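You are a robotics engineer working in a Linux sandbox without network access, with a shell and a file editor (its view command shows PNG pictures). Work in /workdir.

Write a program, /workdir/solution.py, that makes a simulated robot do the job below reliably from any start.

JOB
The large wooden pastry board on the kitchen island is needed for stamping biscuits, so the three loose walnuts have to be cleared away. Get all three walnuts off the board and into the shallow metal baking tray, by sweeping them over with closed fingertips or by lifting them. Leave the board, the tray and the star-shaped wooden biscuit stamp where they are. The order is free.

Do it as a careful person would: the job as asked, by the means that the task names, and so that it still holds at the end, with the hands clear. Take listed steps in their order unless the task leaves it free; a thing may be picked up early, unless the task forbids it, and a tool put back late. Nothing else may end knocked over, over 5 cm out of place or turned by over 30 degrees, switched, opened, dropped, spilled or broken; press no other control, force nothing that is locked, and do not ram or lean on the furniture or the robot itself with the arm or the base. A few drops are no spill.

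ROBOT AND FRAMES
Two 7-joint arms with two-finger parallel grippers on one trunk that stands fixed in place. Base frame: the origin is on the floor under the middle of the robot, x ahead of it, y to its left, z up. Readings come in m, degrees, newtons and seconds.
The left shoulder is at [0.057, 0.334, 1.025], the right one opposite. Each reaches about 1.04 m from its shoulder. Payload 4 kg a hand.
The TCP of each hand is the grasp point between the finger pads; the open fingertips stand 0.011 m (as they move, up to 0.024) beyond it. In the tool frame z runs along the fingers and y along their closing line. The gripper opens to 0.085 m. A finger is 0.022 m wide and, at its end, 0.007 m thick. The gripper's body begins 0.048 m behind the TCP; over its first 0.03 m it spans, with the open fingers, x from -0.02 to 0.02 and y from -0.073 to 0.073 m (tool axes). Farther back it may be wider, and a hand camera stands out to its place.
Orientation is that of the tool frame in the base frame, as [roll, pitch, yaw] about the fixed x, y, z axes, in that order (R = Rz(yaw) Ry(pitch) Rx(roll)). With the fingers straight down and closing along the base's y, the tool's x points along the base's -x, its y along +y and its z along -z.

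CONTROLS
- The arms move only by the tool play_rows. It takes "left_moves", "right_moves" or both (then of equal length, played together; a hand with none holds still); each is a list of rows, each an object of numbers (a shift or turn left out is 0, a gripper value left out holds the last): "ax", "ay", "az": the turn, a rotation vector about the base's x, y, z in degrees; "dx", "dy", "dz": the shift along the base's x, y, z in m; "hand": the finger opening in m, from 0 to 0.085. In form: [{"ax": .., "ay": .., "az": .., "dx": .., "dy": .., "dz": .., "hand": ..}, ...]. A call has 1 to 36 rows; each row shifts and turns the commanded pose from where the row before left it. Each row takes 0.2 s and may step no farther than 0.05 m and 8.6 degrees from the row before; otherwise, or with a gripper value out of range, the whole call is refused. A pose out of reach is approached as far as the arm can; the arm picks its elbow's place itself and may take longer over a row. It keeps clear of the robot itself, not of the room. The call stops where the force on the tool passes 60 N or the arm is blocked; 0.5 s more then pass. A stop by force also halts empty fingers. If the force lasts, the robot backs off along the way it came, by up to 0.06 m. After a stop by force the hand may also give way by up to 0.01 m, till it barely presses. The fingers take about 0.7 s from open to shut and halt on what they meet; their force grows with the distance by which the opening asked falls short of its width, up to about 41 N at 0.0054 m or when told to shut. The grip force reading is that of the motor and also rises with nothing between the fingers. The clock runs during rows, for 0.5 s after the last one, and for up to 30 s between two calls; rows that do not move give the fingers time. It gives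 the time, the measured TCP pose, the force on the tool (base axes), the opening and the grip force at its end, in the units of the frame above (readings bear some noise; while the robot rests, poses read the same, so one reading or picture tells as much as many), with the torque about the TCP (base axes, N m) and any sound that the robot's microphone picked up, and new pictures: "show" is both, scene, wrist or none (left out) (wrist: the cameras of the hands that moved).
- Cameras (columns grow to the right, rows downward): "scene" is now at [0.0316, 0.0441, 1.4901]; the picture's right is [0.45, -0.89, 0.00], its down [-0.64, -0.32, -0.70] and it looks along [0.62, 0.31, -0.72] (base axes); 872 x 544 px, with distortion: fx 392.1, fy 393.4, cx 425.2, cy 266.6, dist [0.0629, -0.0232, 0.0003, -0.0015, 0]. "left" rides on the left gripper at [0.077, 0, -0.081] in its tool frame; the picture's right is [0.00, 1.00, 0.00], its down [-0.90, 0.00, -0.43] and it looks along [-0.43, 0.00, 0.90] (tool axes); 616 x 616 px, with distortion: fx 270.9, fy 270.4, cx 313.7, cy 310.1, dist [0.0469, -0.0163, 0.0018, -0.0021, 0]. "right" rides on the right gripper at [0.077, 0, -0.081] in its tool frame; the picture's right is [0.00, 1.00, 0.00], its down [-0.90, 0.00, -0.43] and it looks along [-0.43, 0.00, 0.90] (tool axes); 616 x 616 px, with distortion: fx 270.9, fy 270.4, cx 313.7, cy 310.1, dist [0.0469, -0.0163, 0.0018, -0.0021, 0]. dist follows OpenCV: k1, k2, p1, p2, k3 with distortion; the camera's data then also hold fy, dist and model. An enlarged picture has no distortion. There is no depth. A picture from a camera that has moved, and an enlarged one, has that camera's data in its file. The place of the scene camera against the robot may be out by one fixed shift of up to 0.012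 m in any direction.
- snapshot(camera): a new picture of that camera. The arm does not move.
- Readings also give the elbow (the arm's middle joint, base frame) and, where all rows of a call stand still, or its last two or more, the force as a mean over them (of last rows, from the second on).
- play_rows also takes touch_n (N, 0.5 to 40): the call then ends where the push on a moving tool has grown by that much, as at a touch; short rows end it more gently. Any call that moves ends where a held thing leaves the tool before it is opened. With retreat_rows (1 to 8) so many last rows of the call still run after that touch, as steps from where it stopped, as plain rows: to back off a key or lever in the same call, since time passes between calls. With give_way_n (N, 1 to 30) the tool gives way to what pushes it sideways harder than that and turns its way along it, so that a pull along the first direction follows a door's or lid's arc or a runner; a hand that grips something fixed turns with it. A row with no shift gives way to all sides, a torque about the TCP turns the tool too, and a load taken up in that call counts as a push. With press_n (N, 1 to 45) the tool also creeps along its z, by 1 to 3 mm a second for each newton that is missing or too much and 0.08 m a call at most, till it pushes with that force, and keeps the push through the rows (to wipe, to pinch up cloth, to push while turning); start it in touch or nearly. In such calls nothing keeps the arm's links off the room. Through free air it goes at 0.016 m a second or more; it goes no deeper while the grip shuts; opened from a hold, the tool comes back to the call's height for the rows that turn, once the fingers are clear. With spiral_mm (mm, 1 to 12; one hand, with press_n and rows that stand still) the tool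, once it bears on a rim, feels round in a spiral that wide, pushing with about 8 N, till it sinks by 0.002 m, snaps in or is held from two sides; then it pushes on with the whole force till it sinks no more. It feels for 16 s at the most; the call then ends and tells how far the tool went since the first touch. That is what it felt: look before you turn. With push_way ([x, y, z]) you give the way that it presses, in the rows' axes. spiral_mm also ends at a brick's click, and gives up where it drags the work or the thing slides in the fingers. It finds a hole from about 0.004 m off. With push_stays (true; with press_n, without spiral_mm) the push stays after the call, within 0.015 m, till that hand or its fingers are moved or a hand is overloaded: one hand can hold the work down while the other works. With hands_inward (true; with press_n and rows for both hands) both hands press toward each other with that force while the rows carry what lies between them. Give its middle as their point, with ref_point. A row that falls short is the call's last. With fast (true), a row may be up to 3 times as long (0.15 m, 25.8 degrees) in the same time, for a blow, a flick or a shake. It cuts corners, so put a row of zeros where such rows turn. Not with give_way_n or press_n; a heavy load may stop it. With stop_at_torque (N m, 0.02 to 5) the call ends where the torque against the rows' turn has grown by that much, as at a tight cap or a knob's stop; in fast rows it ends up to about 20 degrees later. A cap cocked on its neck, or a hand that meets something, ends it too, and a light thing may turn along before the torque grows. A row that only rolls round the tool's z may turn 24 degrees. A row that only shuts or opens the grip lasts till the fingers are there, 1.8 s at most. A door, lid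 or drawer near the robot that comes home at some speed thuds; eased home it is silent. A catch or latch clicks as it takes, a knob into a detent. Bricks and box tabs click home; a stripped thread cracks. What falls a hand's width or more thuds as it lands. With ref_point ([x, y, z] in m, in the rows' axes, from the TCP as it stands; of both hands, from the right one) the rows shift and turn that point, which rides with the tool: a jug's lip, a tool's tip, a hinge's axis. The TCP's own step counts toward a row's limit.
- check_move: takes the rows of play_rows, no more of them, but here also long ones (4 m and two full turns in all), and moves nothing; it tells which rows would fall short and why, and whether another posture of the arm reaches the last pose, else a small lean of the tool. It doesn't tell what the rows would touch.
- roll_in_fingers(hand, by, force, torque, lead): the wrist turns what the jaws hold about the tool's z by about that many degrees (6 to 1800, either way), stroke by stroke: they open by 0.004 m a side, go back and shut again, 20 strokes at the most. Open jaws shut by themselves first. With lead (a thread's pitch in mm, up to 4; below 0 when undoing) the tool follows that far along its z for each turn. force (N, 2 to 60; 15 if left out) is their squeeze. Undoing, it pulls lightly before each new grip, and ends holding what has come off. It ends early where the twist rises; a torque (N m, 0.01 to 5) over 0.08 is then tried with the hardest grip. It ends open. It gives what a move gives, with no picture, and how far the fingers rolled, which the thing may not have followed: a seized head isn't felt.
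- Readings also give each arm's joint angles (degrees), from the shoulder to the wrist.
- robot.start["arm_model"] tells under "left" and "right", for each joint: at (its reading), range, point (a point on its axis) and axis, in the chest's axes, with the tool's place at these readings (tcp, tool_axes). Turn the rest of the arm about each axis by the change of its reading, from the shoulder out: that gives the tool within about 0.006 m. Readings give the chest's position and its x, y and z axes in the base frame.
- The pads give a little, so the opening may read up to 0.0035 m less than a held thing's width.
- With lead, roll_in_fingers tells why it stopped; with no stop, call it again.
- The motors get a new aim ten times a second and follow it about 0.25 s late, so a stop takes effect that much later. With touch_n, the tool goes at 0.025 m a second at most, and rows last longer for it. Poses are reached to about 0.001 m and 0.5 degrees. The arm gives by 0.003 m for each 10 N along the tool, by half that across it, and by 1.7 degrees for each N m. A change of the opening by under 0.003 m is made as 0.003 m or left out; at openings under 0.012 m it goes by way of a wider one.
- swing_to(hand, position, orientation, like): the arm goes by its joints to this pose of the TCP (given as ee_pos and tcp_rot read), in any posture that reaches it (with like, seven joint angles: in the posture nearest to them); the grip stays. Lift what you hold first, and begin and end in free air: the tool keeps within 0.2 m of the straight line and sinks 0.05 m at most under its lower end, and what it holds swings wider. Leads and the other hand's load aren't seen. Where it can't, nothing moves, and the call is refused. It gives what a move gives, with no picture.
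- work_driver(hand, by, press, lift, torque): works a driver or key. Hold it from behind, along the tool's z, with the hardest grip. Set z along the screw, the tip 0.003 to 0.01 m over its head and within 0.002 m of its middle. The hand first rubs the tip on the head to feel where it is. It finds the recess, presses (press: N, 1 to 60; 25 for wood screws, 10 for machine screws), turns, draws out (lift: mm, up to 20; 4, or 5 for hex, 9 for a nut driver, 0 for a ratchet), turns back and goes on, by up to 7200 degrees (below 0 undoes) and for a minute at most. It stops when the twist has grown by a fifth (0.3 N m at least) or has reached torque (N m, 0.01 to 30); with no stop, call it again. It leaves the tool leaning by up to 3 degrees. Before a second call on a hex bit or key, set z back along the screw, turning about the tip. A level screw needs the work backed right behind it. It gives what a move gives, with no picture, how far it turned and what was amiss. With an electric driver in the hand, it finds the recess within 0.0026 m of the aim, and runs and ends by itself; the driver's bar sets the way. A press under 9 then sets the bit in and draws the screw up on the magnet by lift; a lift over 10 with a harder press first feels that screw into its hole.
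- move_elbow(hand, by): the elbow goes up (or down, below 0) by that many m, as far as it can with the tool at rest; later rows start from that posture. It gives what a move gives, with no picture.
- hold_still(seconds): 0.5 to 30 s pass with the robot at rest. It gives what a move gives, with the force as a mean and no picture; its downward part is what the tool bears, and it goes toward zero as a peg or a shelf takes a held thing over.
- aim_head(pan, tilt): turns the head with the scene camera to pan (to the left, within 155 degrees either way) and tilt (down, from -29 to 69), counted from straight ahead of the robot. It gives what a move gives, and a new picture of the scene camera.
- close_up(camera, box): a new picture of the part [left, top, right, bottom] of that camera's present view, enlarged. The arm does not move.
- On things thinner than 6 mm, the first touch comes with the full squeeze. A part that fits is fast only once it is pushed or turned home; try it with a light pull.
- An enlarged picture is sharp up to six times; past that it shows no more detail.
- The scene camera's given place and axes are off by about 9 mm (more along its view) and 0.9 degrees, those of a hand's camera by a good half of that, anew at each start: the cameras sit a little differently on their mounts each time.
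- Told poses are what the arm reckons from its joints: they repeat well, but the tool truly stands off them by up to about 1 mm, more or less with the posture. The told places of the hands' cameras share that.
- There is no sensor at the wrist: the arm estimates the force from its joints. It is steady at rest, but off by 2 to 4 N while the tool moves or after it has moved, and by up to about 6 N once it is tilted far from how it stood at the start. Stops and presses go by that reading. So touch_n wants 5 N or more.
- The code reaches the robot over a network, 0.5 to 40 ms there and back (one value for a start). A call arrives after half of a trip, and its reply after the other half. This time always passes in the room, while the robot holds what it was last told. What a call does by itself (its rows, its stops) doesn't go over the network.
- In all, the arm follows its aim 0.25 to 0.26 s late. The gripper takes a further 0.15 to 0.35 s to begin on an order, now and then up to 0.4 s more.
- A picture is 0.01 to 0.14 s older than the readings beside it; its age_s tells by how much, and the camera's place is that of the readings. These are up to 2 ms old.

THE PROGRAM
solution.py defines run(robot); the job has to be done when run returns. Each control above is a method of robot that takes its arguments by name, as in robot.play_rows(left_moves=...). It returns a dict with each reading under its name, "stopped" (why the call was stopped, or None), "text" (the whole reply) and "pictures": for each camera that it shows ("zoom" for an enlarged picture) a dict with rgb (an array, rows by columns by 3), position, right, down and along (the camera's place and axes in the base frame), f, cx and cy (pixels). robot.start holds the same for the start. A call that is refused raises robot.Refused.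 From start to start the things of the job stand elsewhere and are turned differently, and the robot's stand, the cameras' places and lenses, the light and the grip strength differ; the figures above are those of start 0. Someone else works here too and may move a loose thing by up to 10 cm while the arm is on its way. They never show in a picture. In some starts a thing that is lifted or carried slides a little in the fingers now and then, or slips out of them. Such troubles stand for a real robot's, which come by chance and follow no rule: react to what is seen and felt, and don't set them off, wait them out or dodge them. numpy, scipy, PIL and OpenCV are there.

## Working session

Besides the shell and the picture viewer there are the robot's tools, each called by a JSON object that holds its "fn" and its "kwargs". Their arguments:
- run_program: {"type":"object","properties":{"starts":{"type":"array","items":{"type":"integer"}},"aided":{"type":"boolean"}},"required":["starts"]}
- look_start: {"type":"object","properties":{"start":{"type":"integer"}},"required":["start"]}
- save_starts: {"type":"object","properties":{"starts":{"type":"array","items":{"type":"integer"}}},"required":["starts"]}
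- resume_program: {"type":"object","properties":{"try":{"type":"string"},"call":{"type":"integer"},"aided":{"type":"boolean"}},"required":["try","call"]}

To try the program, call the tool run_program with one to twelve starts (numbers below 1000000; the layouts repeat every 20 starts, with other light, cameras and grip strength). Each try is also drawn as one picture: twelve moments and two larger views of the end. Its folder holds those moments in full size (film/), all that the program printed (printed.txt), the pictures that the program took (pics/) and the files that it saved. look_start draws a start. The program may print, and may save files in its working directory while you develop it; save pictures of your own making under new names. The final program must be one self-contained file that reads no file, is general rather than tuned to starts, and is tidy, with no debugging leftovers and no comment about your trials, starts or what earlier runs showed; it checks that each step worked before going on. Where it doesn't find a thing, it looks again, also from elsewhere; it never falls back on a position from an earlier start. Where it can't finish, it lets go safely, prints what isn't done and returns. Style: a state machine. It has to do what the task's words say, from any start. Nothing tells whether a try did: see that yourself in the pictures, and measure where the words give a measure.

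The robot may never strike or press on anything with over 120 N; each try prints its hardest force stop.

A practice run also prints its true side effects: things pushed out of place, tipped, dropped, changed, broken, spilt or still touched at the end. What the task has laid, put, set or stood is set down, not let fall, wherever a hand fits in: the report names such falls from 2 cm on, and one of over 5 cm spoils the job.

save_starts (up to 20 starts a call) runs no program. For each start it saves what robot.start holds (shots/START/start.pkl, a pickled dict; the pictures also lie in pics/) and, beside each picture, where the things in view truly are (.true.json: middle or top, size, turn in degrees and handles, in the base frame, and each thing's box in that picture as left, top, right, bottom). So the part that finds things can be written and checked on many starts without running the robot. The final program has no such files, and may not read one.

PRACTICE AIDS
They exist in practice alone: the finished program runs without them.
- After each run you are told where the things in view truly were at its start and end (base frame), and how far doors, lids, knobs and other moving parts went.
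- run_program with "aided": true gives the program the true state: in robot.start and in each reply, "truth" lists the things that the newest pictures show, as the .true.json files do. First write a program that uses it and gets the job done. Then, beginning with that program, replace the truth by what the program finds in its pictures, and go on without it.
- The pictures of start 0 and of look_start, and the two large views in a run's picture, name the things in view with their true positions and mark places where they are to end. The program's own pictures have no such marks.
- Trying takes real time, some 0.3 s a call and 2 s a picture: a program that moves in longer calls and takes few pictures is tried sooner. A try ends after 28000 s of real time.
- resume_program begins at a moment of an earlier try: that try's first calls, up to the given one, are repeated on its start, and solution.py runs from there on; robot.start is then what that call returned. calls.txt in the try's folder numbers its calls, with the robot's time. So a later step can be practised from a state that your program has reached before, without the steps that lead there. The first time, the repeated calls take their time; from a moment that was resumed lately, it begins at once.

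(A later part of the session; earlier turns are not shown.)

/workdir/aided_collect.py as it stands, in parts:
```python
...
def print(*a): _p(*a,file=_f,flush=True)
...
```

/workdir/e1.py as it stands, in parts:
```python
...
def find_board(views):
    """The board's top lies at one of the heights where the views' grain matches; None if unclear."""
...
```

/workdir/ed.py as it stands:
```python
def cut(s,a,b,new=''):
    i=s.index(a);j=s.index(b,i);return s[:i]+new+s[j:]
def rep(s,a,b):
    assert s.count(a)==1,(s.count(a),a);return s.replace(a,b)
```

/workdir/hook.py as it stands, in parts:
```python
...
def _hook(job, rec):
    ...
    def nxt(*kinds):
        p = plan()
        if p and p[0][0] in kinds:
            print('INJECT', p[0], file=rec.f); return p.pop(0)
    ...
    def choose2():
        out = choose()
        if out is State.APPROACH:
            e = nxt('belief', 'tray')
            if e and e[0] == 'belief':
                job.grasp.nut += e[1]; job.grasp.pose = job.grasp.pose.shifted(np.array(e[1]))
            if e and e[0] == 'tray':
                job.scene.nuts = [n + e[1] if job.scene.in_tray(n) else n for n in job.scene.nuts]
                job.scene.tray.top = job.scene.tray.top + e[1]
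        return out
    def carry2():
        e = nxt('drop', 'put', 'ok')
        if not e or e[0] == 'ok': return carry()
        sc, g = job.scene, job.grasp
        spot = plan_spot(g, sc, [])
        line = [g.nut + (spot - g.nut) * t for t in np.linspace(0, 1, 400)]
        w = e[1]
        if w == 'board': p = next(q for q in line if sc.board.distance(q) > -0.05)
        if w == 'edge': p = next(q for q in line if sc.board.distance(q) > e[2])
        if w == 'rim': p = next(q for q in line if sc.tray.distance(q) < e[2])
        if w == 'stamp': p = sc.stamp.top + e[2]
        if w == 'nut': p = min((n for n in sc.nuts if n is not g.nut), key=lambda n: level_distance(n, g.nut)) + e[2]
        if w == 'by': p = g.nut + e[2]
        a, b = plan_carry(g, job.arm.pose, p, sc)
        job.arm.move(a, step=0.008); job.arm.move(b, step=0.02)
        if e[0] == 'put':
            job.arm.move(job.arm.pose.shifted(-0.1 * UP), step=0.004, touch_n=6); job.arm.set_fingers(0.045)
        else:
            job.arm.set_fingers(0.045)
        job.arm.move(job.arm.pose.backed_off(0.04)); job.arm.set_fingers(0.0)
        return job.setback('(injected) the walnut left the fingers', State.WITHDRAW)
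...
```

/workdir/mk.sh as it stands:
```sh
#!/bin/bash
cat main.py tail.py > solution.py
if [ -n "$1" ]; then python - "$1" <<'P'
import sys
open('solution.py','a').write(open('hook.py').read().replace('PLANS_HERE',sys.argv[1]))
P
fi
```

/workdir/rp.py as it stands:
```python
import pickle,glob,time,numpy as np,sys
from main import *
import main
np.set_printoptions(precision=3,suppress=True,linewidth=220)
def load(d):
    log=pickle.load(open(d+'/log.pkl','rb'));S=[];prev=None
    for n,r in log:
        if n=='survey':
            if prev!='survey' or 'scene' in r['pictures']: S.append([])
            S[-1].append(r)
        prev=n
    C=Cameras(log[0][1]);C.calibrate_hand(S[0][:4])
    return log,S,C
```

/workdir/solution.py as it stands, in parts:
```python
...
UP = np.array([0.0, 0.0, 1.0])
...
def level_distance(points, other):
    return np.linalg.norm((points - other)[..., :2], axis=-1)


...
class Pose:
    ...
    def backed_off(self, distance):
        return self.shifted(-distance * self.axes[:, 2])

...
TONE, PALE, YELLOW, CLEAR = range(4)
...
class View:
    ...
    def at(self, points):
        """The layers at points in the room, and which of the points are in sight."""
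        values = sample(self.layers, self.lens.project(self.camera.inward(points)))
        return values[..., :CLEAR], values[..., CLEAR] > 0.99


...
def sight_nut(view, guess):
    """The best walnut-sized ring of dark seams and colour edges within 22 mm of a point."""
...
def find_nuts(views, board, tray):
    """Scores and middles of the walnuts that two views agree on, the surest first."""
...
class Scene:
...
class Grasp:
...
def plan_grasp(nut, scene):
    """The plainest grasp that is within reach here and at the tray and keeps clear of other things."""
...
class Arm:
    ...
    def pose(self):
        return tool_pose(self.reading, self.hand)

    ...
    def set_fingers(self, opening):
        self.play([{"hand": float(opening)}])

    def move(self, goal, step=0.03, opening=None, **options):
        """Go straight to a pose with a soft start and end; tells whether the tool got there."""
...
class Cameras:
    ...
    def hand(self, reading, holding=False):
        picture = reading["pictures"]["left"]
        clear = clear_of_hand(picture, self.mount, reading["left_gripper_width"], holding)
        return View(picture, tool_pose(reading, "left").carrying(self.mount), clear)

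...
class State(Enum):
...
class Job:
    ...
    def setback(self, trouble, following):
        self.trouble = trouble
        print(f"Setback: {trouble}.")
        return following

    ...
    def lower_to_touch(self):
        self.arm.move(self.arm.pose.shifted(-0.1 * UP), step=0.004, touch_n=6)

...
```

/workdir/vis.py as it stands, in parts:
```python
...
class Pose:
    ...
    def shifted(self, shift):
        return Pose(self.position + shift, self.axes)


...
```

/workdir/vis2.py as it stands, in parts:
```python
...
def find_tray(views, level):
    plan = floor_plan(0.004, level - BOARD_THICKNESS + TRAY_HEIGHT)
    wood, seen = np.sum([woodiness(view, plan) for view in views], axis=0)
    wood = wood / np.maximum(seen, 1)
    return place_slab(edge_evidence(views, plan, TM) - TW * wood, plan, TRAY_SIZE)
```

```bash
cd /workdir && python - <<'E'
from ed import *
s=open('hook.py').read()
s=rep(s,"""            e = nxt('belief', 'tray')
""","""            e = nxt('belief', 'tray', 'move')
            if e and e[0] == 'move':
                sc = job.scene; nut = min(sc.nuts, key=lambda n: level_distance(n, sc.board.top + [*e[1], 0]))
                there = nut + [*e[2], 0]
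                g = plan_grasp(there, Scene(sc.board, sc.tray, sc.stamp, [there], True))
                job.grasp = Grasp(nut, g.pose.shifted(nut - there), g.opening, g.cost)
                st['plan'].insert(0, ('shift', np.array([*e[2], 0])))
""")
s=rep(s,"""        e = nxt('drop', 'put', 'ok')
""","""        e = nxt('drop', 'put', 'ok', 'shift')
        if e and e[0] == 'shift':
            job.arm.move(job.arm.pose.shifted(0.012 * UP)); job.arm.move(job.arm.pose.shifted(e[1]), step=0.02)
            job.lower_to_touch(); job.arm.set_fingers(0.045); job.arm.move(job.arm.pose.backed_off(0.04))
            return job.setback('(injected) a walnut was put elsewhere', State.WITHDRAW)
""")
open('hook.py','w').write(s)
E
./mk.sh "{(0.80,-0.24,0.77,0.18):[('move',(-0.02,0.15),(0.087,-0.05)),('move',(-0.11,0.06),(0.05,-0.087))], (0.78,-0.28,0.69,0.21):[('move',(-0.02,0.15),(0.1,0)),('move',(-0.11,0.06),(0.09,-0.045))], (0.77,-0.28,0.73,0.11):[('move',(-0.11,0.06),(0.1,-0.09)),('move',(-0.15,0.17),(-0.1,0.0)),('drop','edge',0.008)], (0.60,-0.24,0.56,0.16):[('move',(-0.15,0.17),(-0.1,0.03)),('move',(-0.11,0.06),(0.075,0.065)),('drop','rim',0.0)]}" && python -c "import solution"
```

```text
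(no output)
```

{"fn": "run_program", "kwargs": {"starts": [334,321,315,309], "aided": true}}

```text
start 334: the program ran to its end; ended at 247 s after 77 calls; force stops 0; side effects: none; picture: runs/008_start334/film.png
truly, at the start (base frame, m): walnut middle [0.655, -0.065, 0.979], turned -90.0 degrees; baking tray middle [0.766, 0.184, 0.944], turned -177.0 degrees; walnut middle [0.785, -0.085, 0.978], turned -90.0 degrees; walnut middle [0.695, -0.175, 0.978], turned -90.0 degrees; biscuit barrel middle [0.581, -0.605, 1.172], turned -145.0 degrees
truly, at the end (base frame, m): walnut middle [0.763, 0.183, 0.955], turned -62.0 degrees; baking tray middle [0.766, 0.184, 0.944], turned -177.0 degrees; walnut middle [0.825, 0.233, 0.954], turned -57.0 degrees; walnut middle [0.835, 0.142, 0.954], turned -60.0 degrees; glass trivet middle [0.339, -0.57, 1.191], turned -80.0 degrees; sugar pot middle [0.339, -0.57, 1.139], turned -85.0 degrees
truly, parts that move: island upper right drawer slides from 0 (shut) to 440 (open) mm: 0 at the start, 0 to 0 on the way, 0 at the end
Setback: (injected) a walnut was put elsewhere.
Setback: (injected) a walnut was put elsewhere.
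Done: all three walnuts lie in the tray.

start 321: the program ran to its end; ended at 248 s after 77 calls; force stops 0; side effects: none; picture: runs/008_start321/film.png
truly, at the start (base frame, m): walnut middle [0.627, -0.115, 0.979], turned -90.0 degrees; baking tray middle [0.694, 0.211, 0.944], turned 119.0 degrees; walnut middle [0.757, -0.135, 0.978], turned -90.0 degrees; walnut middle [0.667, -0.225, 0.978], turned -90.0 degrees
truly, at the end (base frame, m): walnut middle [0.696, 0.212, 0.955], turned -61.0 degrees; baking tray middle [0.694, 0.211, 0.944], turned 119.0 degrees; walnut middle [0.694, 0.133, 0.954], turned -72.0 degrees; walnut middle [0.693, 0.292, 0.954], turned -50.0 degrees; sugar pot middle [0.339, -0.62, 1.139], turned -85.0 degrees
truly, parts that move: island upper right drawer slides from 0 (shut) to 440 (open) mm: 0 at the start, 0 to 0 on the way, 0 at the end; island upper left drawer slides from 0 (shut) to 440 (open) mm: 0 at the start, 0 to 0 on the way, 0 at the end
Setback: (injected) a walnut was put elsewhere.
Setback: (injected) a walnut was put elsewhere.
Done: all three walnuts lie in the tray.

start 315: the program ran to its end; ended at 239 s after 77 calls; force stops 0; side effects: none; picture: runs/008_start315/film.png
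truly, at the start (base frame, m): walnut middle [0.624, -0.115, 0.979], turned -90.0 degrees; baking tray middle [0.729, 0.11, 0.944], turned 0.0 degrees; walnut middle [0.754, -0.135, 0.978], turned -90.0 degrees; walnut middle [0.664, -0.225, 0.978], turned -90.0 degrees
truly, at the end (base frame, m): walnut middle [0.728, 0.122, 0.955], turned -64.0 degrees; baking tray middle [0.729, 0.11, 0.944], turned 0.0 degrees; walnut middle [0.729, 0.038, 0.953], turned 39.0 degrees; walnut middle [0.802, 0.081, 0.954], turned -65.0 degrees; sugar pot middle [0.339, -0.62, 1.139], turned -85.0 degrees
truly, parts that move: island upper right drawer slides from 0 (shut) to 440 (open) mm: 0 at the start, 0 to 0 on the way, 0 at the end
Setback: (injected) a walnut was put elsewhere.
Setback: (injected) a walnut was put elsewhere.
Setback: (injected) the walnut left the fingers.
Done: all three walnuts lie in the tray.

start 309: the program ran to its end; ended at 329 s after 101 calls; force stops 0; side effects: none; picture: runs/008_start309/film.png
truly, at the start (base frame, m): walnut middle [0.45, -0.065, 0.979], turned -90.0 degrees; baking tray middle [0.555, 0.16, 0.944], turned 0.0 degrees; walnut middle [0.58, -0.085, 0.978], turned -90.0 degrees; walnut middle [0.49, -0.175, 0.978], turned -90.0 degrees; pastry board middle [0.6, -0.235, 0.949], turned -90.0 degrees; star biscuit stamp middle [0.66, -0.288, 0.988], turned -90.0 degrees; boiled sweet middle [0.677, -0.546, 1.109], turned 6.0 degrees
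truly, at the end (base frame, m): walnut middle [0.633, 0.165, 0.955], turned -56.0 degrees; baking tray middle [0.555, 0.16, 0.944], turned 0.0 degrees; walnut middle [0.552, 0.167, 0.954], turned -60.0 degrees; walnut middle [0.582, 0.092, 0.954], turned -71.0 degrees; sugar pot middle [0.289, -0.57, 1.139], turned -85.0 degrees; pastry board middle [0.6, -0.235, 0.949], turned -90.0 degrees; star biscuit stamp middle [0.66, -0.288, 0.988], turned -90.0 degrees; biscuit barrel middle [0.531, -0.605, 1.172], turned -145.0 degrees
truly, parts that move: island upper right drawer slides from 0 (shut) to 440 (open) mm: 0 at the start, 0 to 0 on the way, 0 at the end
Setback: (injected) a walnut was put elsewhere.
Setback: (injected) a walnut was put elsewhere.
Setback: (injected) the walnut left the fingers.
Done: all three walnuts lie in the tray.
```

```bash
cd /workdir && for s in 334 321 315 309; do echo == $s; grep -E "INJECT|board \[|cost|spot" runs/008_start$s/trace.txt | cut -c1-200 | awk '!/cost/ || (c++%3==2)'; done; grep -h -A1 -E "^(reach|grip)" runs/008_*/trace.txt | grep play | awk '{print $0}' | cut -c1-150 | awk '{m=0; s=$0; sub(/.*F \[/,"",s); split(s,a,/[],]/); f=sqrt(a[1]^2+a[2]^2+a[3]^2); if (f>4) print}'
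```

```text
== 334
      board [ 0.806 -0.232  0.969] 0.0 tray [0.762 0.184 0.959] 3.0 stamp [ 0.858 -0.284  1.024] nuts [ 0.692 -0.171  0.984] [ 0.782 -0.083  0.984] [ 0.654 -0.064  0.984] True True
INJECT ('move', (-0.02, 0.15), (0.087, -0.05))
      nut [ 0.7833 -0.0821  0.984 ] cost 1.33 z [ 0.71 -0.41 -0.57] y [-0.5  -0.87  0.  ] 0.065
INJECT ('shift', array([ 0.087, -0.05 ,  0.   ]))
      board [ 0.806 -0.232  0.967] 0.0 tray [0.762 0.184 0.957] 3.0 stamp [ 0.858 -0.284  1.022] nuts [ 0.693 -0.172  0.982] [ 0.868 -0.133  0.982] [ 0.654 -0.064  0.982] True True
INJECT ('move', (-0.11, 0.06), (0.05, -0.087))
      nut [ 0.6953 -0.1727  0.9821] cost 1.17 z [ 0.58 -0.5  -0.64] y [-0.65 -0.76  0.  ] 0.065
INJECT ('shift', array([ 0.05 , -0.087,  0.   ]))
      board [ 0.806 -0.232  0.967] 0.0 tray [0.762 0.184 0.957] 3.0 stamp [ 0.858 -0.284  1.022] nuts [ 0.743 -0.258  0.982] [ 0.867 -0.132  0.982] [ 0.654 -0.065  0.982] True True
      nut [ 0.6556 -0.0649  0.9824] cost 0.33 z [ 0.35 -0.23 -0.91] y [-0.56 -0.83  0.  ] 0.065
      spot [0.762 0.184 0.958]
      board [ 0.806 -0.232  0.966] 0.0 tray [0.762 0.184 0.956] 3.0 stamp [ 0.858 -0.284  1.021] nuts [0.761 0.181 0.957] [ 0.746 -0.258  0.981] [ 0.869 -0.132  0.981] True True
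      nut [ 0.8722 -0.1333  0.9813] cost 1.33 z [ 0.71 -0.41 -0.57] y [-0.5  -0.87  0.  ] 0.065
      spot [0.822 0.234 0.957]
      board [ 0.806 -0.232  0.968] 0.0 tray [0.762 0.184 0.958] 3.0 stamp [ 0.858 -0.284  1.023] nuts [0.76  0.181 0.959] [0.822 0.234 0.959] [ 0.746 -0.259  0.983] True True
      nut [ 0.7458 -0.2593  0.9827] cost 1.17 z [ 0.58 -0.5  -0.64] y [-0.65 -0.76  0.  ] 0.065
      spot [0.832 0.144 0.959]
      board [ 0.806 -0.232  0.966] 0.0 tray [0.762 0.184 0.956] 3.0 stamp [ 0.862 -0.284  1.021] nuts [0.761 0.182 0.957] [0.832 0.144 0.957] [0.822 0.234 0.957] True True
== 321
      board [ 0.778 -0.288  0.958] 0.0 tray [0.694 0.212 0.948] 120.0 stamp [ 0.838 -0.34   1.013] nuts [ 0.76  -0.137  0.973] [ 0.669 -0.226  0.973] [ 0.628 -0.117  0.973] True True
INJECT ('move', (-0.02, 0.15), (0.1, 0))
      nut [ 0.7567 -0.1346  0.9734] cost 1.33 z [ 0.71 -0.41 -0.57] y [-0.51 -0.86  0.  ] 0.065
INJECT ('shift', array([0.1, 0. , 0. ]))
      board [ 0.778 -0.284  0.959] 0.0 tray [0.694 0.212 0.949] 120.0 stamp [ 0.838 -0.34   1.014] nuts [ 0.862 -0.136  0.974] [ 0.669 -0.227  0.974] [ 0.628 -0.116  0.974] True True
INJECT ('move', (-0.11, 0.06), (0.09, -0.045))
      nut [ 0.668  -0.2252  0.9736] cost 1.33 z [ 0.62 -0.54 -0.57] y [-0.65 -0.76  0.  ] 0.065
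INJECT ('shift', array([ 0.09 , -0.045,  0.   ]))
      board [ 0.778 -0.284  0.96 ] 0.0 tray [0.694 0.212 0.95 ] 120.0 stamp [ 0.838 -0.34   1.015] nuts [ 0.86  -0.135  0.975] [ 0.76  -0.269  0.975] [ 0.628 -0.116  0.975] True True
      nut [ 0.6247 -0.1156  0.9749] cost 0.17 z [ 0.27 -0.21 -0.94] y [-0.62 -0.79  0.  ] 0.065
      spot [0.694 0.212 0.951]
      board [ 0.778 -0.288  0.958] 0.0 tray [0.694 0.212 0.948] 120.0 stamp [ 0.838 -0.34   1.013] nuts [0.698 0.212 0.949] [ 0.861 -0.136  0.973] [ 0.76  -0.27   0.973] True True
      nut [ 0.8576 -0.1341  0.9735] cost 1.33 z [ 0.71 -0.41 -0.57] y [-0.5  -0.86  0.  ] 0.065
      spot [0.694 0.132 0.949]
      board [ 0.778 -0.284  0.96 ] 0.0 tray [0.694 0.212 0.95 ] 120.0 stamp [ 0.838 -0.34   1.015] nuts [0.696 0.134 0.951] [0.698 0.212 0.951] [ 0.76  -0.269  0.975] True True
      nut [ 0.7577 -0.267   0.9746] cost 1.17 z [ 0.58 -0.5  -0.64] y [-0.65 -0.76  0.  ] 0.065
      spot [0.694 0.292 0.951]
      board [ 0.774 -0.288  0.959] 0.0 tray [0.694 0.212 0.949] 118.5 stamp [ 0.838 -0.344  1.014] nuts [0.697 0.134 0.95 ] [0.696 0.292 0.95 ] [0.698 0.212 0.95 ] True True
== 315
      board [ 0.774 -0.28   0.963] 0.0 tray [0.726 0.112 0.953] 0.0 stamp [ 0.83  -0.332  1.018] nuts [ 0.752 -0.133  0.978] [ 0.66  -0.219  0.978] [ 0.622 -0.114  0.978] True True
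INJECT ('move', (-0.11, 0.06), (0.1, -0.09))
      nut [ 0.6654 -0.225   0.9782] cost 1.67 z [ 0.67 -0.61 -0.42] y [-0.68 -0.74  0.  ] 0.065
INJECT ('shift', array([ 0.1 , -0.09,  0.  ]))
      board [ 0.774 -0.28   0.963] 0.0 tray [0.726 0.112 0.953] 0.0 stamp [ 0.83  -0.336  1.018] nuts [ 0.751 -0.132  0.978] [ 0.76  -0.31   0.978] [ 0.622 -0.114  0.978] True True
INJECT ('move', (-0.15, 0.17), (-0.1, 0.0))
      nut [ 0.6236 -0.1164  0.9784] cost 0.17 z [ 0.25 -0.24 -0.94] y [-0.69 -0.72  0.  ] 0.065
INJECT ('shift', array([-0.1,  0. ,  0. ]))
      board [ 0.774 -0.28   0.963] 0.0 tray [0.726 0.112 0.953] 0.0 stamp [ 0.83  -0.336  1.018] nuts [ 0.752 -0.133  0.978] [ 0.761 -0.31   0.978] [ 0.524 -0.115  0.978] True True
      nut [ 0.7523 -0.1339  0.9776] cost 0.67 z [ 0.48 -0.32 -0.82] y [-0.56 -0.83  0.  ] 0.065
INJECT ('drop', 'edge', 0.008)
      board [ 0.774 -0.28   0.963] 0.0 tray [0.726 0.112 0.953] 0.0 stamp [ 0.83  -0.336  1.018] nuts [0.729 0.037 0.954] [ 0.524 -0.115  0.978] [ 0.761 -0.31   0.978] True True
      nut [ 0.5249 -0.1161  0.9782] cost 0.17 z [ 0.25 -0.24 -0.94] y [-0.69 -0.72  0.  ] 0.065
      spot [0.726 0.122 0.954]
      board [ 0.774 -0.28   0.963] 0.0 tray [0.726 0.112 0.953] 0.0 stamp [ 0.83  -0.336  1.018] nuts [0.726 0.123 0.954] [ 0.761 -0.31   0.978] [0.727 0.037 0.954] True True
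      nut [ 0.7655 -0.3153  0.9782] cost 1.5 z [ 0.64 -0.58 -0.5 ] y [-0.68 -0.74  0.  ] 0.065
      spot [0.796 0.082 0.954]
      board [ 0.774 -0.28   0.963] 0.0 tray [0.726 0.112 0.953] 0.0 stamp [ 0.83  -0.336  1.018] nuts [0.726 0.123 0.954] [0.799 0.082 0.954] [0.727 0.036 0.954] True True
== 309
      board [ 0.602 -0.228  0.959] 0.0 tray [0.55  0.164 0.949] 0.0 stamp [ 0.658 -0.284  1.014] nuts [ 0.489 -0.171  0.974] [ 0.579 -0.082  0.974] [ 0.45  -0.063  0.974] True True
INJECT ('move', (-0.15, 0.17), (-0.1, 0.03))
      nut [ 0.4492 -0.0643  0.9744] cost 0.0 z [ 0.16 -0.2  -0.97] y [-0.78 -0.62  0.  ] 0.065
INJECT ('shift', array([-0.1 ,  0.03,  0.  ]))
      board [ 0.602 -0.228  0.961] 0.0 tray [0.55  0.164 0.951] 0.0 stamp [ 0.658 -0.284  1.016] nuts [ 0.489 -0.171  0.976] [ 0.579 -0.082  0.976] [ 0.348 -0.031  0.976] True True
INJECT ('move', (-0.11, 0.06), (0.075, 0.065))
      nut [ 0.4898 -0.17    0.9759] cost 0.0 z [ 0.2  -0.17 -0.97] y [-0.66 -0.76  0.  ] 0.065
INJECT ('shift', array([0.075, 0.065, 0.   ]))
      board [ 0.602 -0.232  0.959] 0.0 tray [0.554 0.164 0.949] 0.0 stamp [ 0.658 -0.284  1.014] nuts [ 0.566 -0.103  0.974] [ 0.598 -0.065  0.974] [ 0.347 -0.031  0.974] True True
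      nut [ 0.6    -0.0612  0.9742] cost 2.17 z [ 0.14 -0.1  -0.98] y [-0.98  0.1  -0.15] 0.065
INJECT ('drop', 'rim', 0.0)
      board [ 0.602 -0.228  0.96 ] 0.0 tray [0.55  0.164 0.95 ] 0.0 stamp [ 0.658 -0.284  1.015] nuts [ 0.566 -0.104  0.975] [ 0.347 -0.032  0.975] [0.566 0.028 0.963] True True
      nut [0.5664 0.0234 0.9634] cost 4.43 z [ 0.29 -0.3  -0.91] y [ 0.63 -0.65  0.42] 0.05
      spot [0.55  0.164 0.951]
      board [ 0.602 -0.228  0.959] 0.0 tray [0.55  0.164 0.949] 0.0 stamp [ 0.658 -0.284  1.014] nuts [0.55  0.169 0.95 ] [ 0.566 -0.103  0.974] [ 0.348 -0.033  0.974] True True
      nut [ 0.5653 -0.1022  0.9745] cost 0.0 z [ 0.2  -0.17 -0.97] y [-0.65 -0.76  0.  ] 0.065
      spot [0.58  0.094 0.95 ]
      board [ 0.602 -0.232  0.959] 0.0 tray [0.554 0.164 0.949] 0.0 stamp [ 0.658 -0.284  1.014] nuts [0.581 0.096 0.95 ] [0.55 0.17 0.95] [ 0.348 -0.031  0.974] True True
      nut [ 0.3496 -0.0337  0.9744] cost 0.0 z [ 0.16 -0.2  -0.97] y [-0.78 -0.62  0.  ] 0.065
      spot [0.634 0.164 0.95 ]
      board [ 0.602 -0.228  0.959] 0.0 tray [0.55  0.164 0.949] 0.0 stamp [ 0.658 -0.284  1.014] nuts [0.581 0.096 0.95 ] [0.632 0.168 0.95 ] [0.55 0.17 0.95] True True
    67 play_rows 211.8 [0.7532, -0.3036, 0.9881] [179.8, -60.0, -42.0] F [0.7, 2.3, 4.0] w 0.0311 36.8 None 
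```

View /workdir/runs/008_start309/film.png

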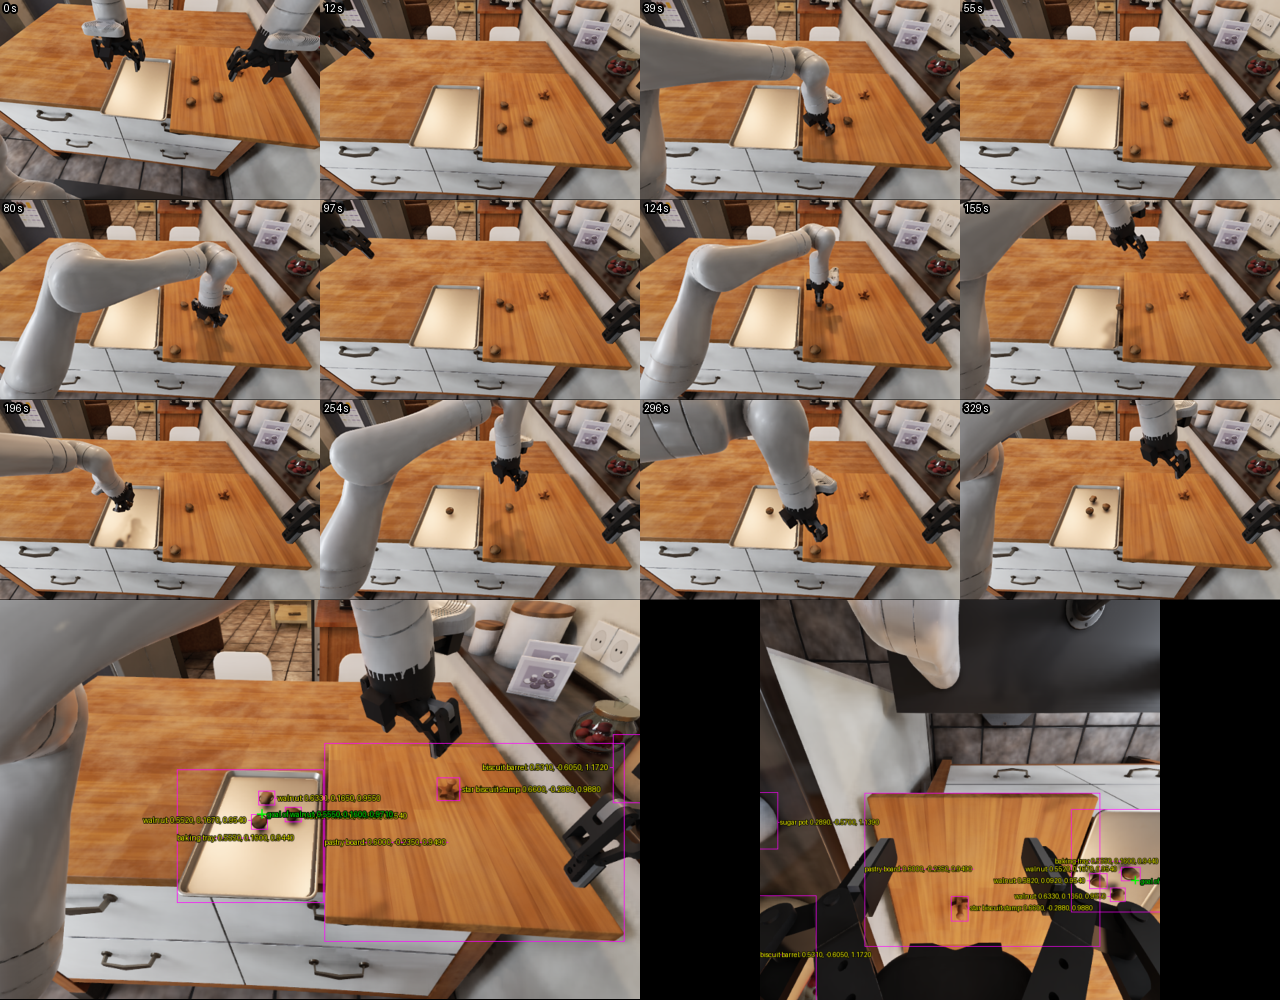

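```bash
cd /workdir && ./mk.sh && python -c "import solution" && cp main.py main_v2.py && df -h /workdir | tail -1 && du -sh runs
```

```text
/dev/vda        252G  4.7G   77G   6% /
3.2G	runs
```

{"fn": "run_program", "kwargs": {"starts": [411,412,413,414,415,416,418,401,419,417,405,402]}}

```text
start 411: the program ran to its end; ended at 155 s after 49 calls; force stops 0; side effects: none; picture: runs/009_start411/film.png
truly, at the start (base frame, m): walnut middle [0.553, -0.015, 0.979], turned -90.0 degrees; baking tray middle [0.684, 0.299, 0.944], turned 177.0 degrees; walnut middle [0.683, -0.035, 0.978], turned -90.0 degrees; walnut middle [0.593, -0.125, 0.978], turned -90.0 degrees; pastry board middle [0.703, -0.185, 0.949], turned -90.0 degrees
truly, at the end (base frame, m): walnut middle [0.76, 0.309, 0.955], turned -56.0 degrees; baking tray middle [0.684, 0.299, 0.944], turned 177.0 degrees; walnut middle [0.68, 0.3, 0.954], turned -61.0 degrees; walnut middle [0.72, 0.23, 0.954], turned -57.0 degrees; glass trivet middle [0.389, -0.52, 1.191], turned -80.0 degrees; sugar pot middle [0.389, -0.52, 1.139], turned -85.0 degrees; pastry board middle [0.703, -0.185, 0.949], turned -90.0 degrees; star biscuit stamp middle [0.763, -0.238, 0.988], turned -90.0 degrees
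truly, parts that move: island upper right drawer slides from 0 (shut) to 440 (open) mm: 0 at the start, 0 to 0 on the way, 0 at the end; island upper left drawer slides from 0 (shut) to 440 (open) mm: 0 at the start, 0 to 0 on the way, 0 at the end
Done: all three walnuts lie in the tray.

start 412: the program ran to its end; ended at 153 s after 49 calls; force stops 0; side effects: none; picture: runs/009_start412/film.png
truly, at the start (base frame, m): walnut middle [0.596, -0.065, 0.979], turned -90.0 degrees; baking tray middle [0.711, 0.211, 0.944], turned -166.0 degrees; walnut middle [0.726, -0.085, 0.978], turned -90.0 degrees; walnut middle [0.636, -0.175, 0.978], turned -90.0 degrees
truly, at the end (base frame, m): walnut middle [0.71, 0.212, 0.955], turned -62.0 degrees; baking tray middle [0.711, 0.211, 0.944], turned -166.0 degrees; walnut middle [0.772, 0.161, 0.954], turned -71.0 degrees; walnut middle [0.779, 0.251, 0.954], turned -53.0 degrees; sugar pot middle [0.289, -0.57, 1.139], turned -85.0 degrees; pastry board middle [0.746, -0.235, 0.949], turned -90.0 degrees; biscuit barrel middle [0.531, -0.605, 1.172], turned -145.0 degrees
truly, parts that move: island upper right drawer slides from 0 (shut) to 440 (open) mm: 0 at the start, 0 to 0 on the way, 0 at the end
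Done: all three walnuts lie in the tray.

start 413: the program ran to its end; ended at 154 s after 49 calls; force stops 0; side effects: none; picture: runs/009_start413/film.png
truly, at the start (base frame, m): walnut middle [0.575, -0.016, 0.979], turned -90.0 degrees; baking tray middle [0.661, 0.308, 0.944], turned -81.0 degrees; walnut middle [0.705, -0.036, 0.978], turned -90.0 degrees; walnut middle [0.615, -0.126, 0.978], turned -90.0 degrees; pastry board middle [0.725, -0.186, 0.949], turned -90.0 degrees
truly, at the end (base frame, m): walnut middle [0.657, 0.309, 0.955], turned -53.0 degrees; baking tray middle [0.661, 0.308, 0.944], turned -81.0 degrees; walnut middle [0.708, 0.248, 0.954], turned -64.0 degrees; walnut middle [0.699, 0.377, 0.954], turned -43.0 degrees; sugar pot middle [0.339, -0.57, 1.139], turned -85.0 degrees; pastry board middle [0.725, -0.186, 0.949], turned -90.0 degrees; star biscuit stamp middle [0.785, -0.239, 0.988], turned -90.0 degrees
truly, parts that move: island upper right drawer slides from 0 (shut) to 440 (open) mm: 0 at the start, 0 to 0 on the way, 0 at the end; island upper left drawer slides from 0 (shut) to 440 (open) mm: 0 at the start, 0 to 0 on the way, 0 at the end
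Done: all three walnuts lie in the tray.

start 414: the program ran to its end; ended at 154 s after 49 calls; force stops 0; side effects: none; picture: runs/009_start414/film.png
truly, at the start (base frame, m): walnut middle [0.655, -0.065, 0.979], turned -90.0 degrees; baking tray middle [0.766, 0.184, 0.944], turned -177.0 degrees; walnut middle [0.785, -0.085, 0.978], turned -90.0 degrees; walnut middle [0.695, -0.175, 0.978], turned -90.0 degrees; glass trivet middle [0.339, -0.57, 1.191], turned -80.0 degrees; sugar pot middle [0.339, -0.57, 1.139], turned -85.0 degrees
truly, at the end (base frame, m): walnut middle [0.765, 0.184, 0.955], turned -67.0 degrees; baking tray middle [0.766, 0.184, 0.944], turned -177.0 degrees; walnut middle [0.844, 0.205, 0.954], turned -68.0 degrees; walnut middle [0.822, 0.125, 0.954], turned -62.0 degrees; glass trivet middle [0.339, -0.57, 1.191], turned -80.0 degrees; sugar pot middle [0.339, -0.57, 1.139], turned -85.0 degrees
truly, parts that move: island upper right drawer slides from 0 (shut) to 440 (open) mm: 0 at the start, 0 to 0 on the way, 0 at the end
Done: all three walnuts lie in the tray.

start 415: the program ran to its end; ended at 151 s after 49 calls; force stops 0; side effects: none; picture: runs/009_start415/film.png
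truly, at the start (base frame, m): walnut middle [0.624, -0.115, 0.979], turned -90.0 degrees; baking tray middle [0.729, 0.11, 0.944], turned 0.0 degrees; walnut middle [0.754, -0.135, 0.978], turned -90.0 degrees; walnut middle [0.664, -0.225, 0.978], turned -90.0 degrees; glass trivet middle [0.339, -0.62, 1.191], turned -80.0 degrees; sugar pot middle [0.339, -0.62, 1.139], turned -85.0 degrees
truly, at the end (base frame, m): walnut middle [0.727, 0.111, 0.955], turned -70.0 degrees; baking tray middle [0.729, 0.11, 0.944], turned 0.0 degrees; walnut middle [0.809, 0.111, 0.954], turned -70.0 degrees; walnut middle [0.767, 0.041, 0.954], turned -67.0 degrees; sugar pot middle [0.339, -0.62, 1.139], turned -85.0 degrees
truly, parts that move: island upper right drawer slides from 0 (shut) to 440 (open) mm: 0 at the start, 0 to 0 on the way, 0 at the end
Done: all three walnuts lie in the tray.

start 416: the program ran to its end; ended at 156 s after 49 calls; force stops 0; side effects: none; picture: runs/009_start416/film.png
truly, at the start (base frame, m): walnut middle [0.525, -0.002, 0.979], turned -90.0 degrees; baking tray middle [0.648, 0.3, 0.944], turned 8.0 degrees; walnut middle [0.655, -0.022, 0.978], turned -90.0 degrees; walnut middle [0.565, -0.112, 0.978], turned -90.0 degrees; pastry board middle [0.675, -0.172, 0.949], turned -90.0 degrees; star biscuit stamp middle [0.735, -0.225, 0.988], turned -90.0 degrees
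truly, at the end (base frame, m): walnut middle [0.727, 0.31, 0.955], turned -50.0 degrees; baking tray middle [0.648, 0.3, 0.944], turned 8.0 degrees; walnut middle [0.648, 0.299, 0.954], turned -57.0 degrees; walnut middle [0.697, 0.239, 0.954], turned -55.0 degrees; sugar pot middle [0.289, -0.57, 1.139], turned -85.0 degrees; pastry board middle [0.675, -0.172, 0.949], turned -90.0 degrees; star biscuit stamp middle [0.735, -0.225, 0.988], turned -90.0 degrees; biscuit barrel lid middle [0.531, -0.605, 1.28], turned -43.0 degrees; biscuit barrel middle [0.531, -0.605, 1.172], turned -145.0 degrees
truly, parts that move: island upper right drawer slides from 0 (shut) to 440 (open) mm: 0 at the start, 0 to 0 on the way, 0 at the end; island upper left drawer slides from 0 (shut) to 440 (open) mm: 0 at the start, 0 to 0 on the way, 0 at the end
Done: all three walnuts lie in the tray.

start 418: the program ran to its end; ended at 152 s after 49 calls; force stops 0; side effects: none; picture: runs/009_start418/film.png
truly, at the start (base frame, m): walnut middle [0.575, -0.012, 0.979], turned -90.0 degrees; baking tray middle [0.636, 0.29, 0.944], turned 0.0 degrees; walnut middle [0.705, -0.032, 0.978], turned -90.0 degrees; walnut middle [0.615, -0.122, 0.978], turned -90.0 degrees; pastry board middle [0.725, -0.182, 0.949], turned -90.0 degrees
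truly, at the end (base frame, m): walnut middle [0.635, 0.292, 0.955], turned -60.0 degrees; baking tray middle [0.636, 0.29, 0.944], turned 0.0 degrees; walnut middle [0.675, 0.221, 0.954], turned -71.0 degrees; walnut middle [0.695, 0.351, 0.954], turned -47.0 degrees; glass trivet middle [0.339, -0.57, 1.191], turned -80.0 degrees; sugar pot middle [0.339, -0.57, 1.139], turned -85.0 degrees; pastry board middle [0.725, -0.182, 0.949], turned -90.0 degrees; star biscuit stamp middle [0.785, -0.235, 0.988], turned -90.0 degrees
truly, parts that move: island upper right drawer slides from 0 (shut) to 440 (open) mm: 0 at the start, 0 to 0 on the way, 0 at the end; island upper left drawer slides from 0 (shut) to 440 (open) mm: 0 at the start, 0 to 0 on the way, 0 at the end
Done: all three walnuts lie in the tray.

start 401: the program ran to its end; ended at 155 s after 49 calls; force stops 0; side effects: none; picture: runs/009_start401/film.png
truly, at the start (base frame, m): walnut middle [0.627, -0.115, 0.979], turned -90.0 degrees; baking tray middle [0.694, 0.211, 0.944], turned 119.0 degrees; walnut middle [0.757, -0.135, 0.978], turned -90.0 degrees; walnut middle [0.667, -0.225, 0.978], turned -90.0 degrees
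truly, at the end (base frame, m): walnut middle [0.695, 0.212, 0.955], turned -60.0 degrees; baking tray middle [0.694, 0.211, 0.944], turned 119.0 degrees; walnut middle [0.695, 0.132, 0.954], turned -73.0 degrees; walnut middle [0.774, 0.191, 0.954], turned -57.0 degrees; sugar pot middle [0.339, -0.62, 1.139], turned -85.0 degrees
truly, parts that move: island upper right drawer slides from 0 (shut) to 440 (open) mm: 0 at the start, 0 to 0 on the way, 0 at the end; island upper left drawer slides from 0 (shut) to 440 (open) mm: 0 at the start, 0 to 0 on the way, 0 at the end
Done: all three walnuts lie in the tray.

start 419: the program ran to its end; ended at 152 s after 49 calls; force stops 0; side effects: none; picture: runs/009_start419/film.png
truly, at the start (base frame, m): walnut middle [0.525, 0.1, 0.979], turned -90.0 degrees; baking tray middle [0.596, 0.387, 0.944], turned 160.0 degrees; walnut middle [0.655, 0.08, 0.978], turned -90.0 degrees; walnut middle [0.565, -0.01, 0.978], turned -90.0 degrees; pastry board middle [0.675, -0.07, 0.949], turned -90.0 degrees; star biscuit stamp middle [0.735, -0.123, 0.988], turned -90.0 degrees
truly, at the end (base frame, m): walnut middle [0.596, 0.391, 0.955], turned -57.0 degrees; baking tray middle [0.596, 0.387, 0.944], turned 160.0 degrees; walnut middle [0.635, 0.32, 0.954], turned -67.0 degrees; walnut middle [0.675, 0.421, 0.954], turned -45.0 degrees; sugar pot middle [0.289, -0.57, 1.139], turned -85.0 degrees; pastry board middle [0.675, -0.07, 0.949], turned -90.0 degrees; star biscuit stamp middle [0.735, -0.123, 0.988], turned -90.0 degrees; biscuit barrel lid middle [0.531, -0.605, 1.28], turned -43.0 degrees; biscuit barrel middle [0.531, -0.605, 1.172], turned -145.0 degrees
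truly, parts that move: island upper right drawer slides from 0 (shut) to 440 (open) mm: 0 at the start, 0 to 0 on the way, 0 at the end; island upper left drawer slides from 0 (shut) to 440 (open) mm: 0 at the start, 0 to 0 on the way, 0 at the end
Done: all three walnuts lie in the tray.

start 417: the program ran to its end; ended at 156 s after 49 calls; force stops 0; side effects: none; picture: runs/009_start417/film.png
truly, at the start (base frame, m): walnut middle [0.647, -0.065, 0.979], turned -90.0 degrees; baking tray middle [0.706, 0.256, 0.944], turned -36.0 degrees; walnut middle [0.777, -0.085, 0.978], turned -90.0 degrees; walnut middle [0.687, -0.175, 0.978], turned -90.0 degrees; pastry board middle [0.797, -0.235, 0.949], turned -90.0 degrees
truly, at the end (base frame, m): walnut middle [0.703, 0.259, 0.955], turned -62.0 degrees; baking tray middle [0.706, 0.256, 0.944], turned -36.0 degrees; walnut middle [0.733, 0.185, 0.954], turned -72.0 degrees; walnut middle [0.782, 0.256, 0.954], turned -52.0 degrees; sugar pot middle [0.339, -0.57, 1.139], turned -85.0 degrees
truly, parts that move: island upper right drawer slides from 0 (shut) to 440 (open) mm: 0 at the start, 0 to 0 on the way, 0 at the end; island upper left drawer slides from 0 (shut) to 440 (open) mm: 0 at the start, 0 to 0 on the way, 0 at the end
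Done: all three walnuts lie in the tray.

start 405: the program ran to its end; ended at 156 s after 49 calls; force stops 0; side effects: none; picture: runs/009_start405/film.png
truly, at the start (base frame, m): walnut middle [0.625, 0.015, 0.979], turned -90.0 degrees; baking tray middle [0.713, 0.305, 0.944], turned -7.0 degrees; walnut middle [0.755, -0.005, 0.978], turned -90.0 degrees; walnut middle [0.665, -0.095, 0.978], turned -90.0 degrees
truly, at the end (base frame, m): walnut middle [0.715, 0.308, 0.955], turned -61.0 degrees; baking tray middle [0.713, 0.305, 0.944], turned -7.0 degrees; walnut middle [0.756, 0.238, 0.954], turned -71.0 degrees; walnut middle [0.774, 0.368, 0.954], turned -49.0 degrees; sugar pot middle [0.389, -0.57, 1.139], turned -85.0 degrees; pastry board middle [0.775, -0.155, 0.949], turned -90.0 degrees
truly, parts that move: island upper right drawer slides from 0 (shut) to 440 (open) mm: 0 at the start, 0 to 0 on the way, 0 at the end; island upper left drawer slides from 0 (shut) to 440 (open) mm: 0 at the start, 0 to 0 on the way, 0 at the end
Done: all three walnuts lie in the tray.

start 402: the program ran to its end; ended at 154 s after 49 calls; force stops 0; side effects: none; picture: runs/009_start402/film.png
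truly, at the start (base frame, m): walnut middle [0.625, 0.01, 0.979], turned -90.0 degrees; baking tray middle [0.73, 0.235, 0.944], turned 0.0 degrees; walnut middle [0.755, -0.01, 0.978], turned -90.0 degrees; walnut middle [0.665, -0.1, 0.978], turned -90.0 degrees; sugar pot middle [0.389, -0.57, 1.139], turned -85.0 degrees; glass trivet middle [0.389, -0.57, 1.191], turned -80.0 degrees
truly, at the end (base frame, m): walnut middle [0.73, 0.236, 0.955], turned -67.0 degrees; baking tray middle [0.73, 0.235, 0.944], turned 0.0 degrees; walnut middle [0.771, 0.166, 0.954], turned -76.0 degrees; walnut middle [0.789, 0.297, 0.954], turned -54.0 degrees; sugar pot middle [0.389, -0.57, 1.139], turned -85.0 degrees; pastry board middle [0.775, -0.16, 0.949], turned -90.0 degrees
truly, parts that move: island upper right drawer slides from 0 (shut) to 440 (open) mm: 0 at the start, 0 to 0 on the way, 0 at the end; island upper left drawer slides from 0 (shut) to 440 (open) mm: 0 at the start, 0 to 0 on the way, 0 at the end
Done: all three walnuts lie in the tray.
```

```bash
cd /workdir && cat > m1.py <<'E'
from rp import *
ob=main.place_block
sc=[]
def pb(*a,**k):
    r=ob(*a,**k);sc.append(r[0]);return r
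main.place_block=pb
for d in sorted(sum([glob.glob(a) for a in sys.argv[1:]],[])):
    log,S,C=load(d)
    R=S[0][:4];sc.clear()
    V=[C.hand(r) for r in R];b=find_board(V);tr=find_tray(V,b);f=find_nuts(V,b,tr)
    rgb=R[2]['pictures']['left']['rgb']
    z=lambda r:r['left_ee_pos'][2]
    grips=[z(r) for n,r in log if n=='grip'];rel=[z(r) for n,r in log if n=='release']
    # close sightings
    outl=[]
    import re
    nuts=[np.array(list(map(float,m.split()))) for m in re.findall(r'nut \[([^\]]*)\]',open(d+'/trace.txt').read())]
    ap=[r for n,r in log if n in('approach','reach') and 'left' in (r.get('pictures') or {})]
    if len(nuts)==9 and len(ap)==6:
        outl=[sight_nut(C.hand(r),nuts[3*(i//2)+2]).outline for i,r in enumerate(ap)]
    pale=[np.median(V[2].at(p+np.random.uniform(-.006,.006,(200,3)))[0][:,PALE]) for _,p in f[:3]]
    print(d[-3:],[len(x) for x in S],'cal',C.calibrated,'lvl %+.0f'%((b.top[2]-.963)*1e3),'b %.2f t %.2f'%(sc[-2],sc[-1]),np.array([x for x,_ in f]).round(2),'pale %.2f'%np.mean(pale),'rgb',rgb.reshape(-1,3).mean(0).round(),
      'dz',((np.array(grips[:len(rel)])-rel[:len(grips)])*1e3).round(),'close min %.2f'%min(outl,default=-1),flush=True)
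E
(python m1.py 'runs/009_start40*' 'runs/009_start41[1-3]' > o1.txt &  python m1.py 'runs/009_start41[4-9]' > o2.txt; wait); cat o1.txt o2.txt
```

```text
401 [4, 4, 4, 4] cal True lvl -4 b 0.62 t 0.86 [0.28 0.28 0.22] pale -0.75 rgb [146. 113.  81.] dz [24. 24. 25.] close min -1.00
402 [4, 4, 4, 4] cal True lvl -1 b 0.57 t 0.85 [0.32 0.29 0.28] pale -0.84 rgb [143. 107.  78.] dz [24. 24. 24.] close min -1.00
405 [4, 4, 4, 4] cal True lvl -2 b 0.54 t 0.77 [0.29 0.28 0.25] pale -0.83 rgb [123.  94.  69.] dz [24. 24. 24.] close min -1.00
411 [4, 4, 4, 4] cal True lvl -0 b 0.49 t 0.65 [0.33 0.3  0.23] pale -0.78 rgb [132.  99.  71.] dz [24. 24. 24.] close min -1.00
412 [4, 4, 4, 4] cal True lvl +1 b 0.61 t 0.83 [0.31 0.31 0.26] pale -0.81 rgb [142. 107.  73.] dz [24. 24. 24.] close min -1.00
413 [4, 4, 4, 4] cal True lvl -1 b 0.58 t 0.86 [0.32 0.29 0.26] pale -0.85 rgb [150. 110.  78.] dz [24. 24. 27.] close min -1.00
414 [4, 4, 4, 4] cal True lvl -2 b 0.63 t 0.84 [0.31 0.27 0.26] pale -0.86 rgb [135. 101.  70.] dz [24. 24. 24.] close min -1.00
415 [4, 4, 4, 4] cal True lvl -1 b 0.59 t 0.86 [0.31 0.27 0.27] pale -0.86 rgb [140. 103.  71.] dz [24. 24. 24.] close min -1.00
416 [4, 4, 4, 4] cal True lvl -0 b 0.53 t 0.82 [0.34 0.3  0.26] pale -0.84 rgb [135.  94.  63.] dz [24. 25. 24.] close min -1.00
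417 [4, 4, 4, 4] cal True lvl -2 b 0.55 t 0.87 [0.32 0.29 0.26] pale -0.86 rgb [129.  94.  66.] dz [24. 24. 27.] close min -1.00
418 [4, 4, 4, 4] cal True lvl -0 b 0.57 t 0.65 [0.32 0.3  0.27] pale -0.90 rgb [136.  95.  65.] dz [24. 24. 24.] close min -1.00
419 [4, 4, 4, 4] cal True lvl -1 b 0.82 t 0.70 [0.3  0.29 0.27] pale -0.95 rgb [175. 123.  78.] dz [24. 25. 24.] close min -1.00
```

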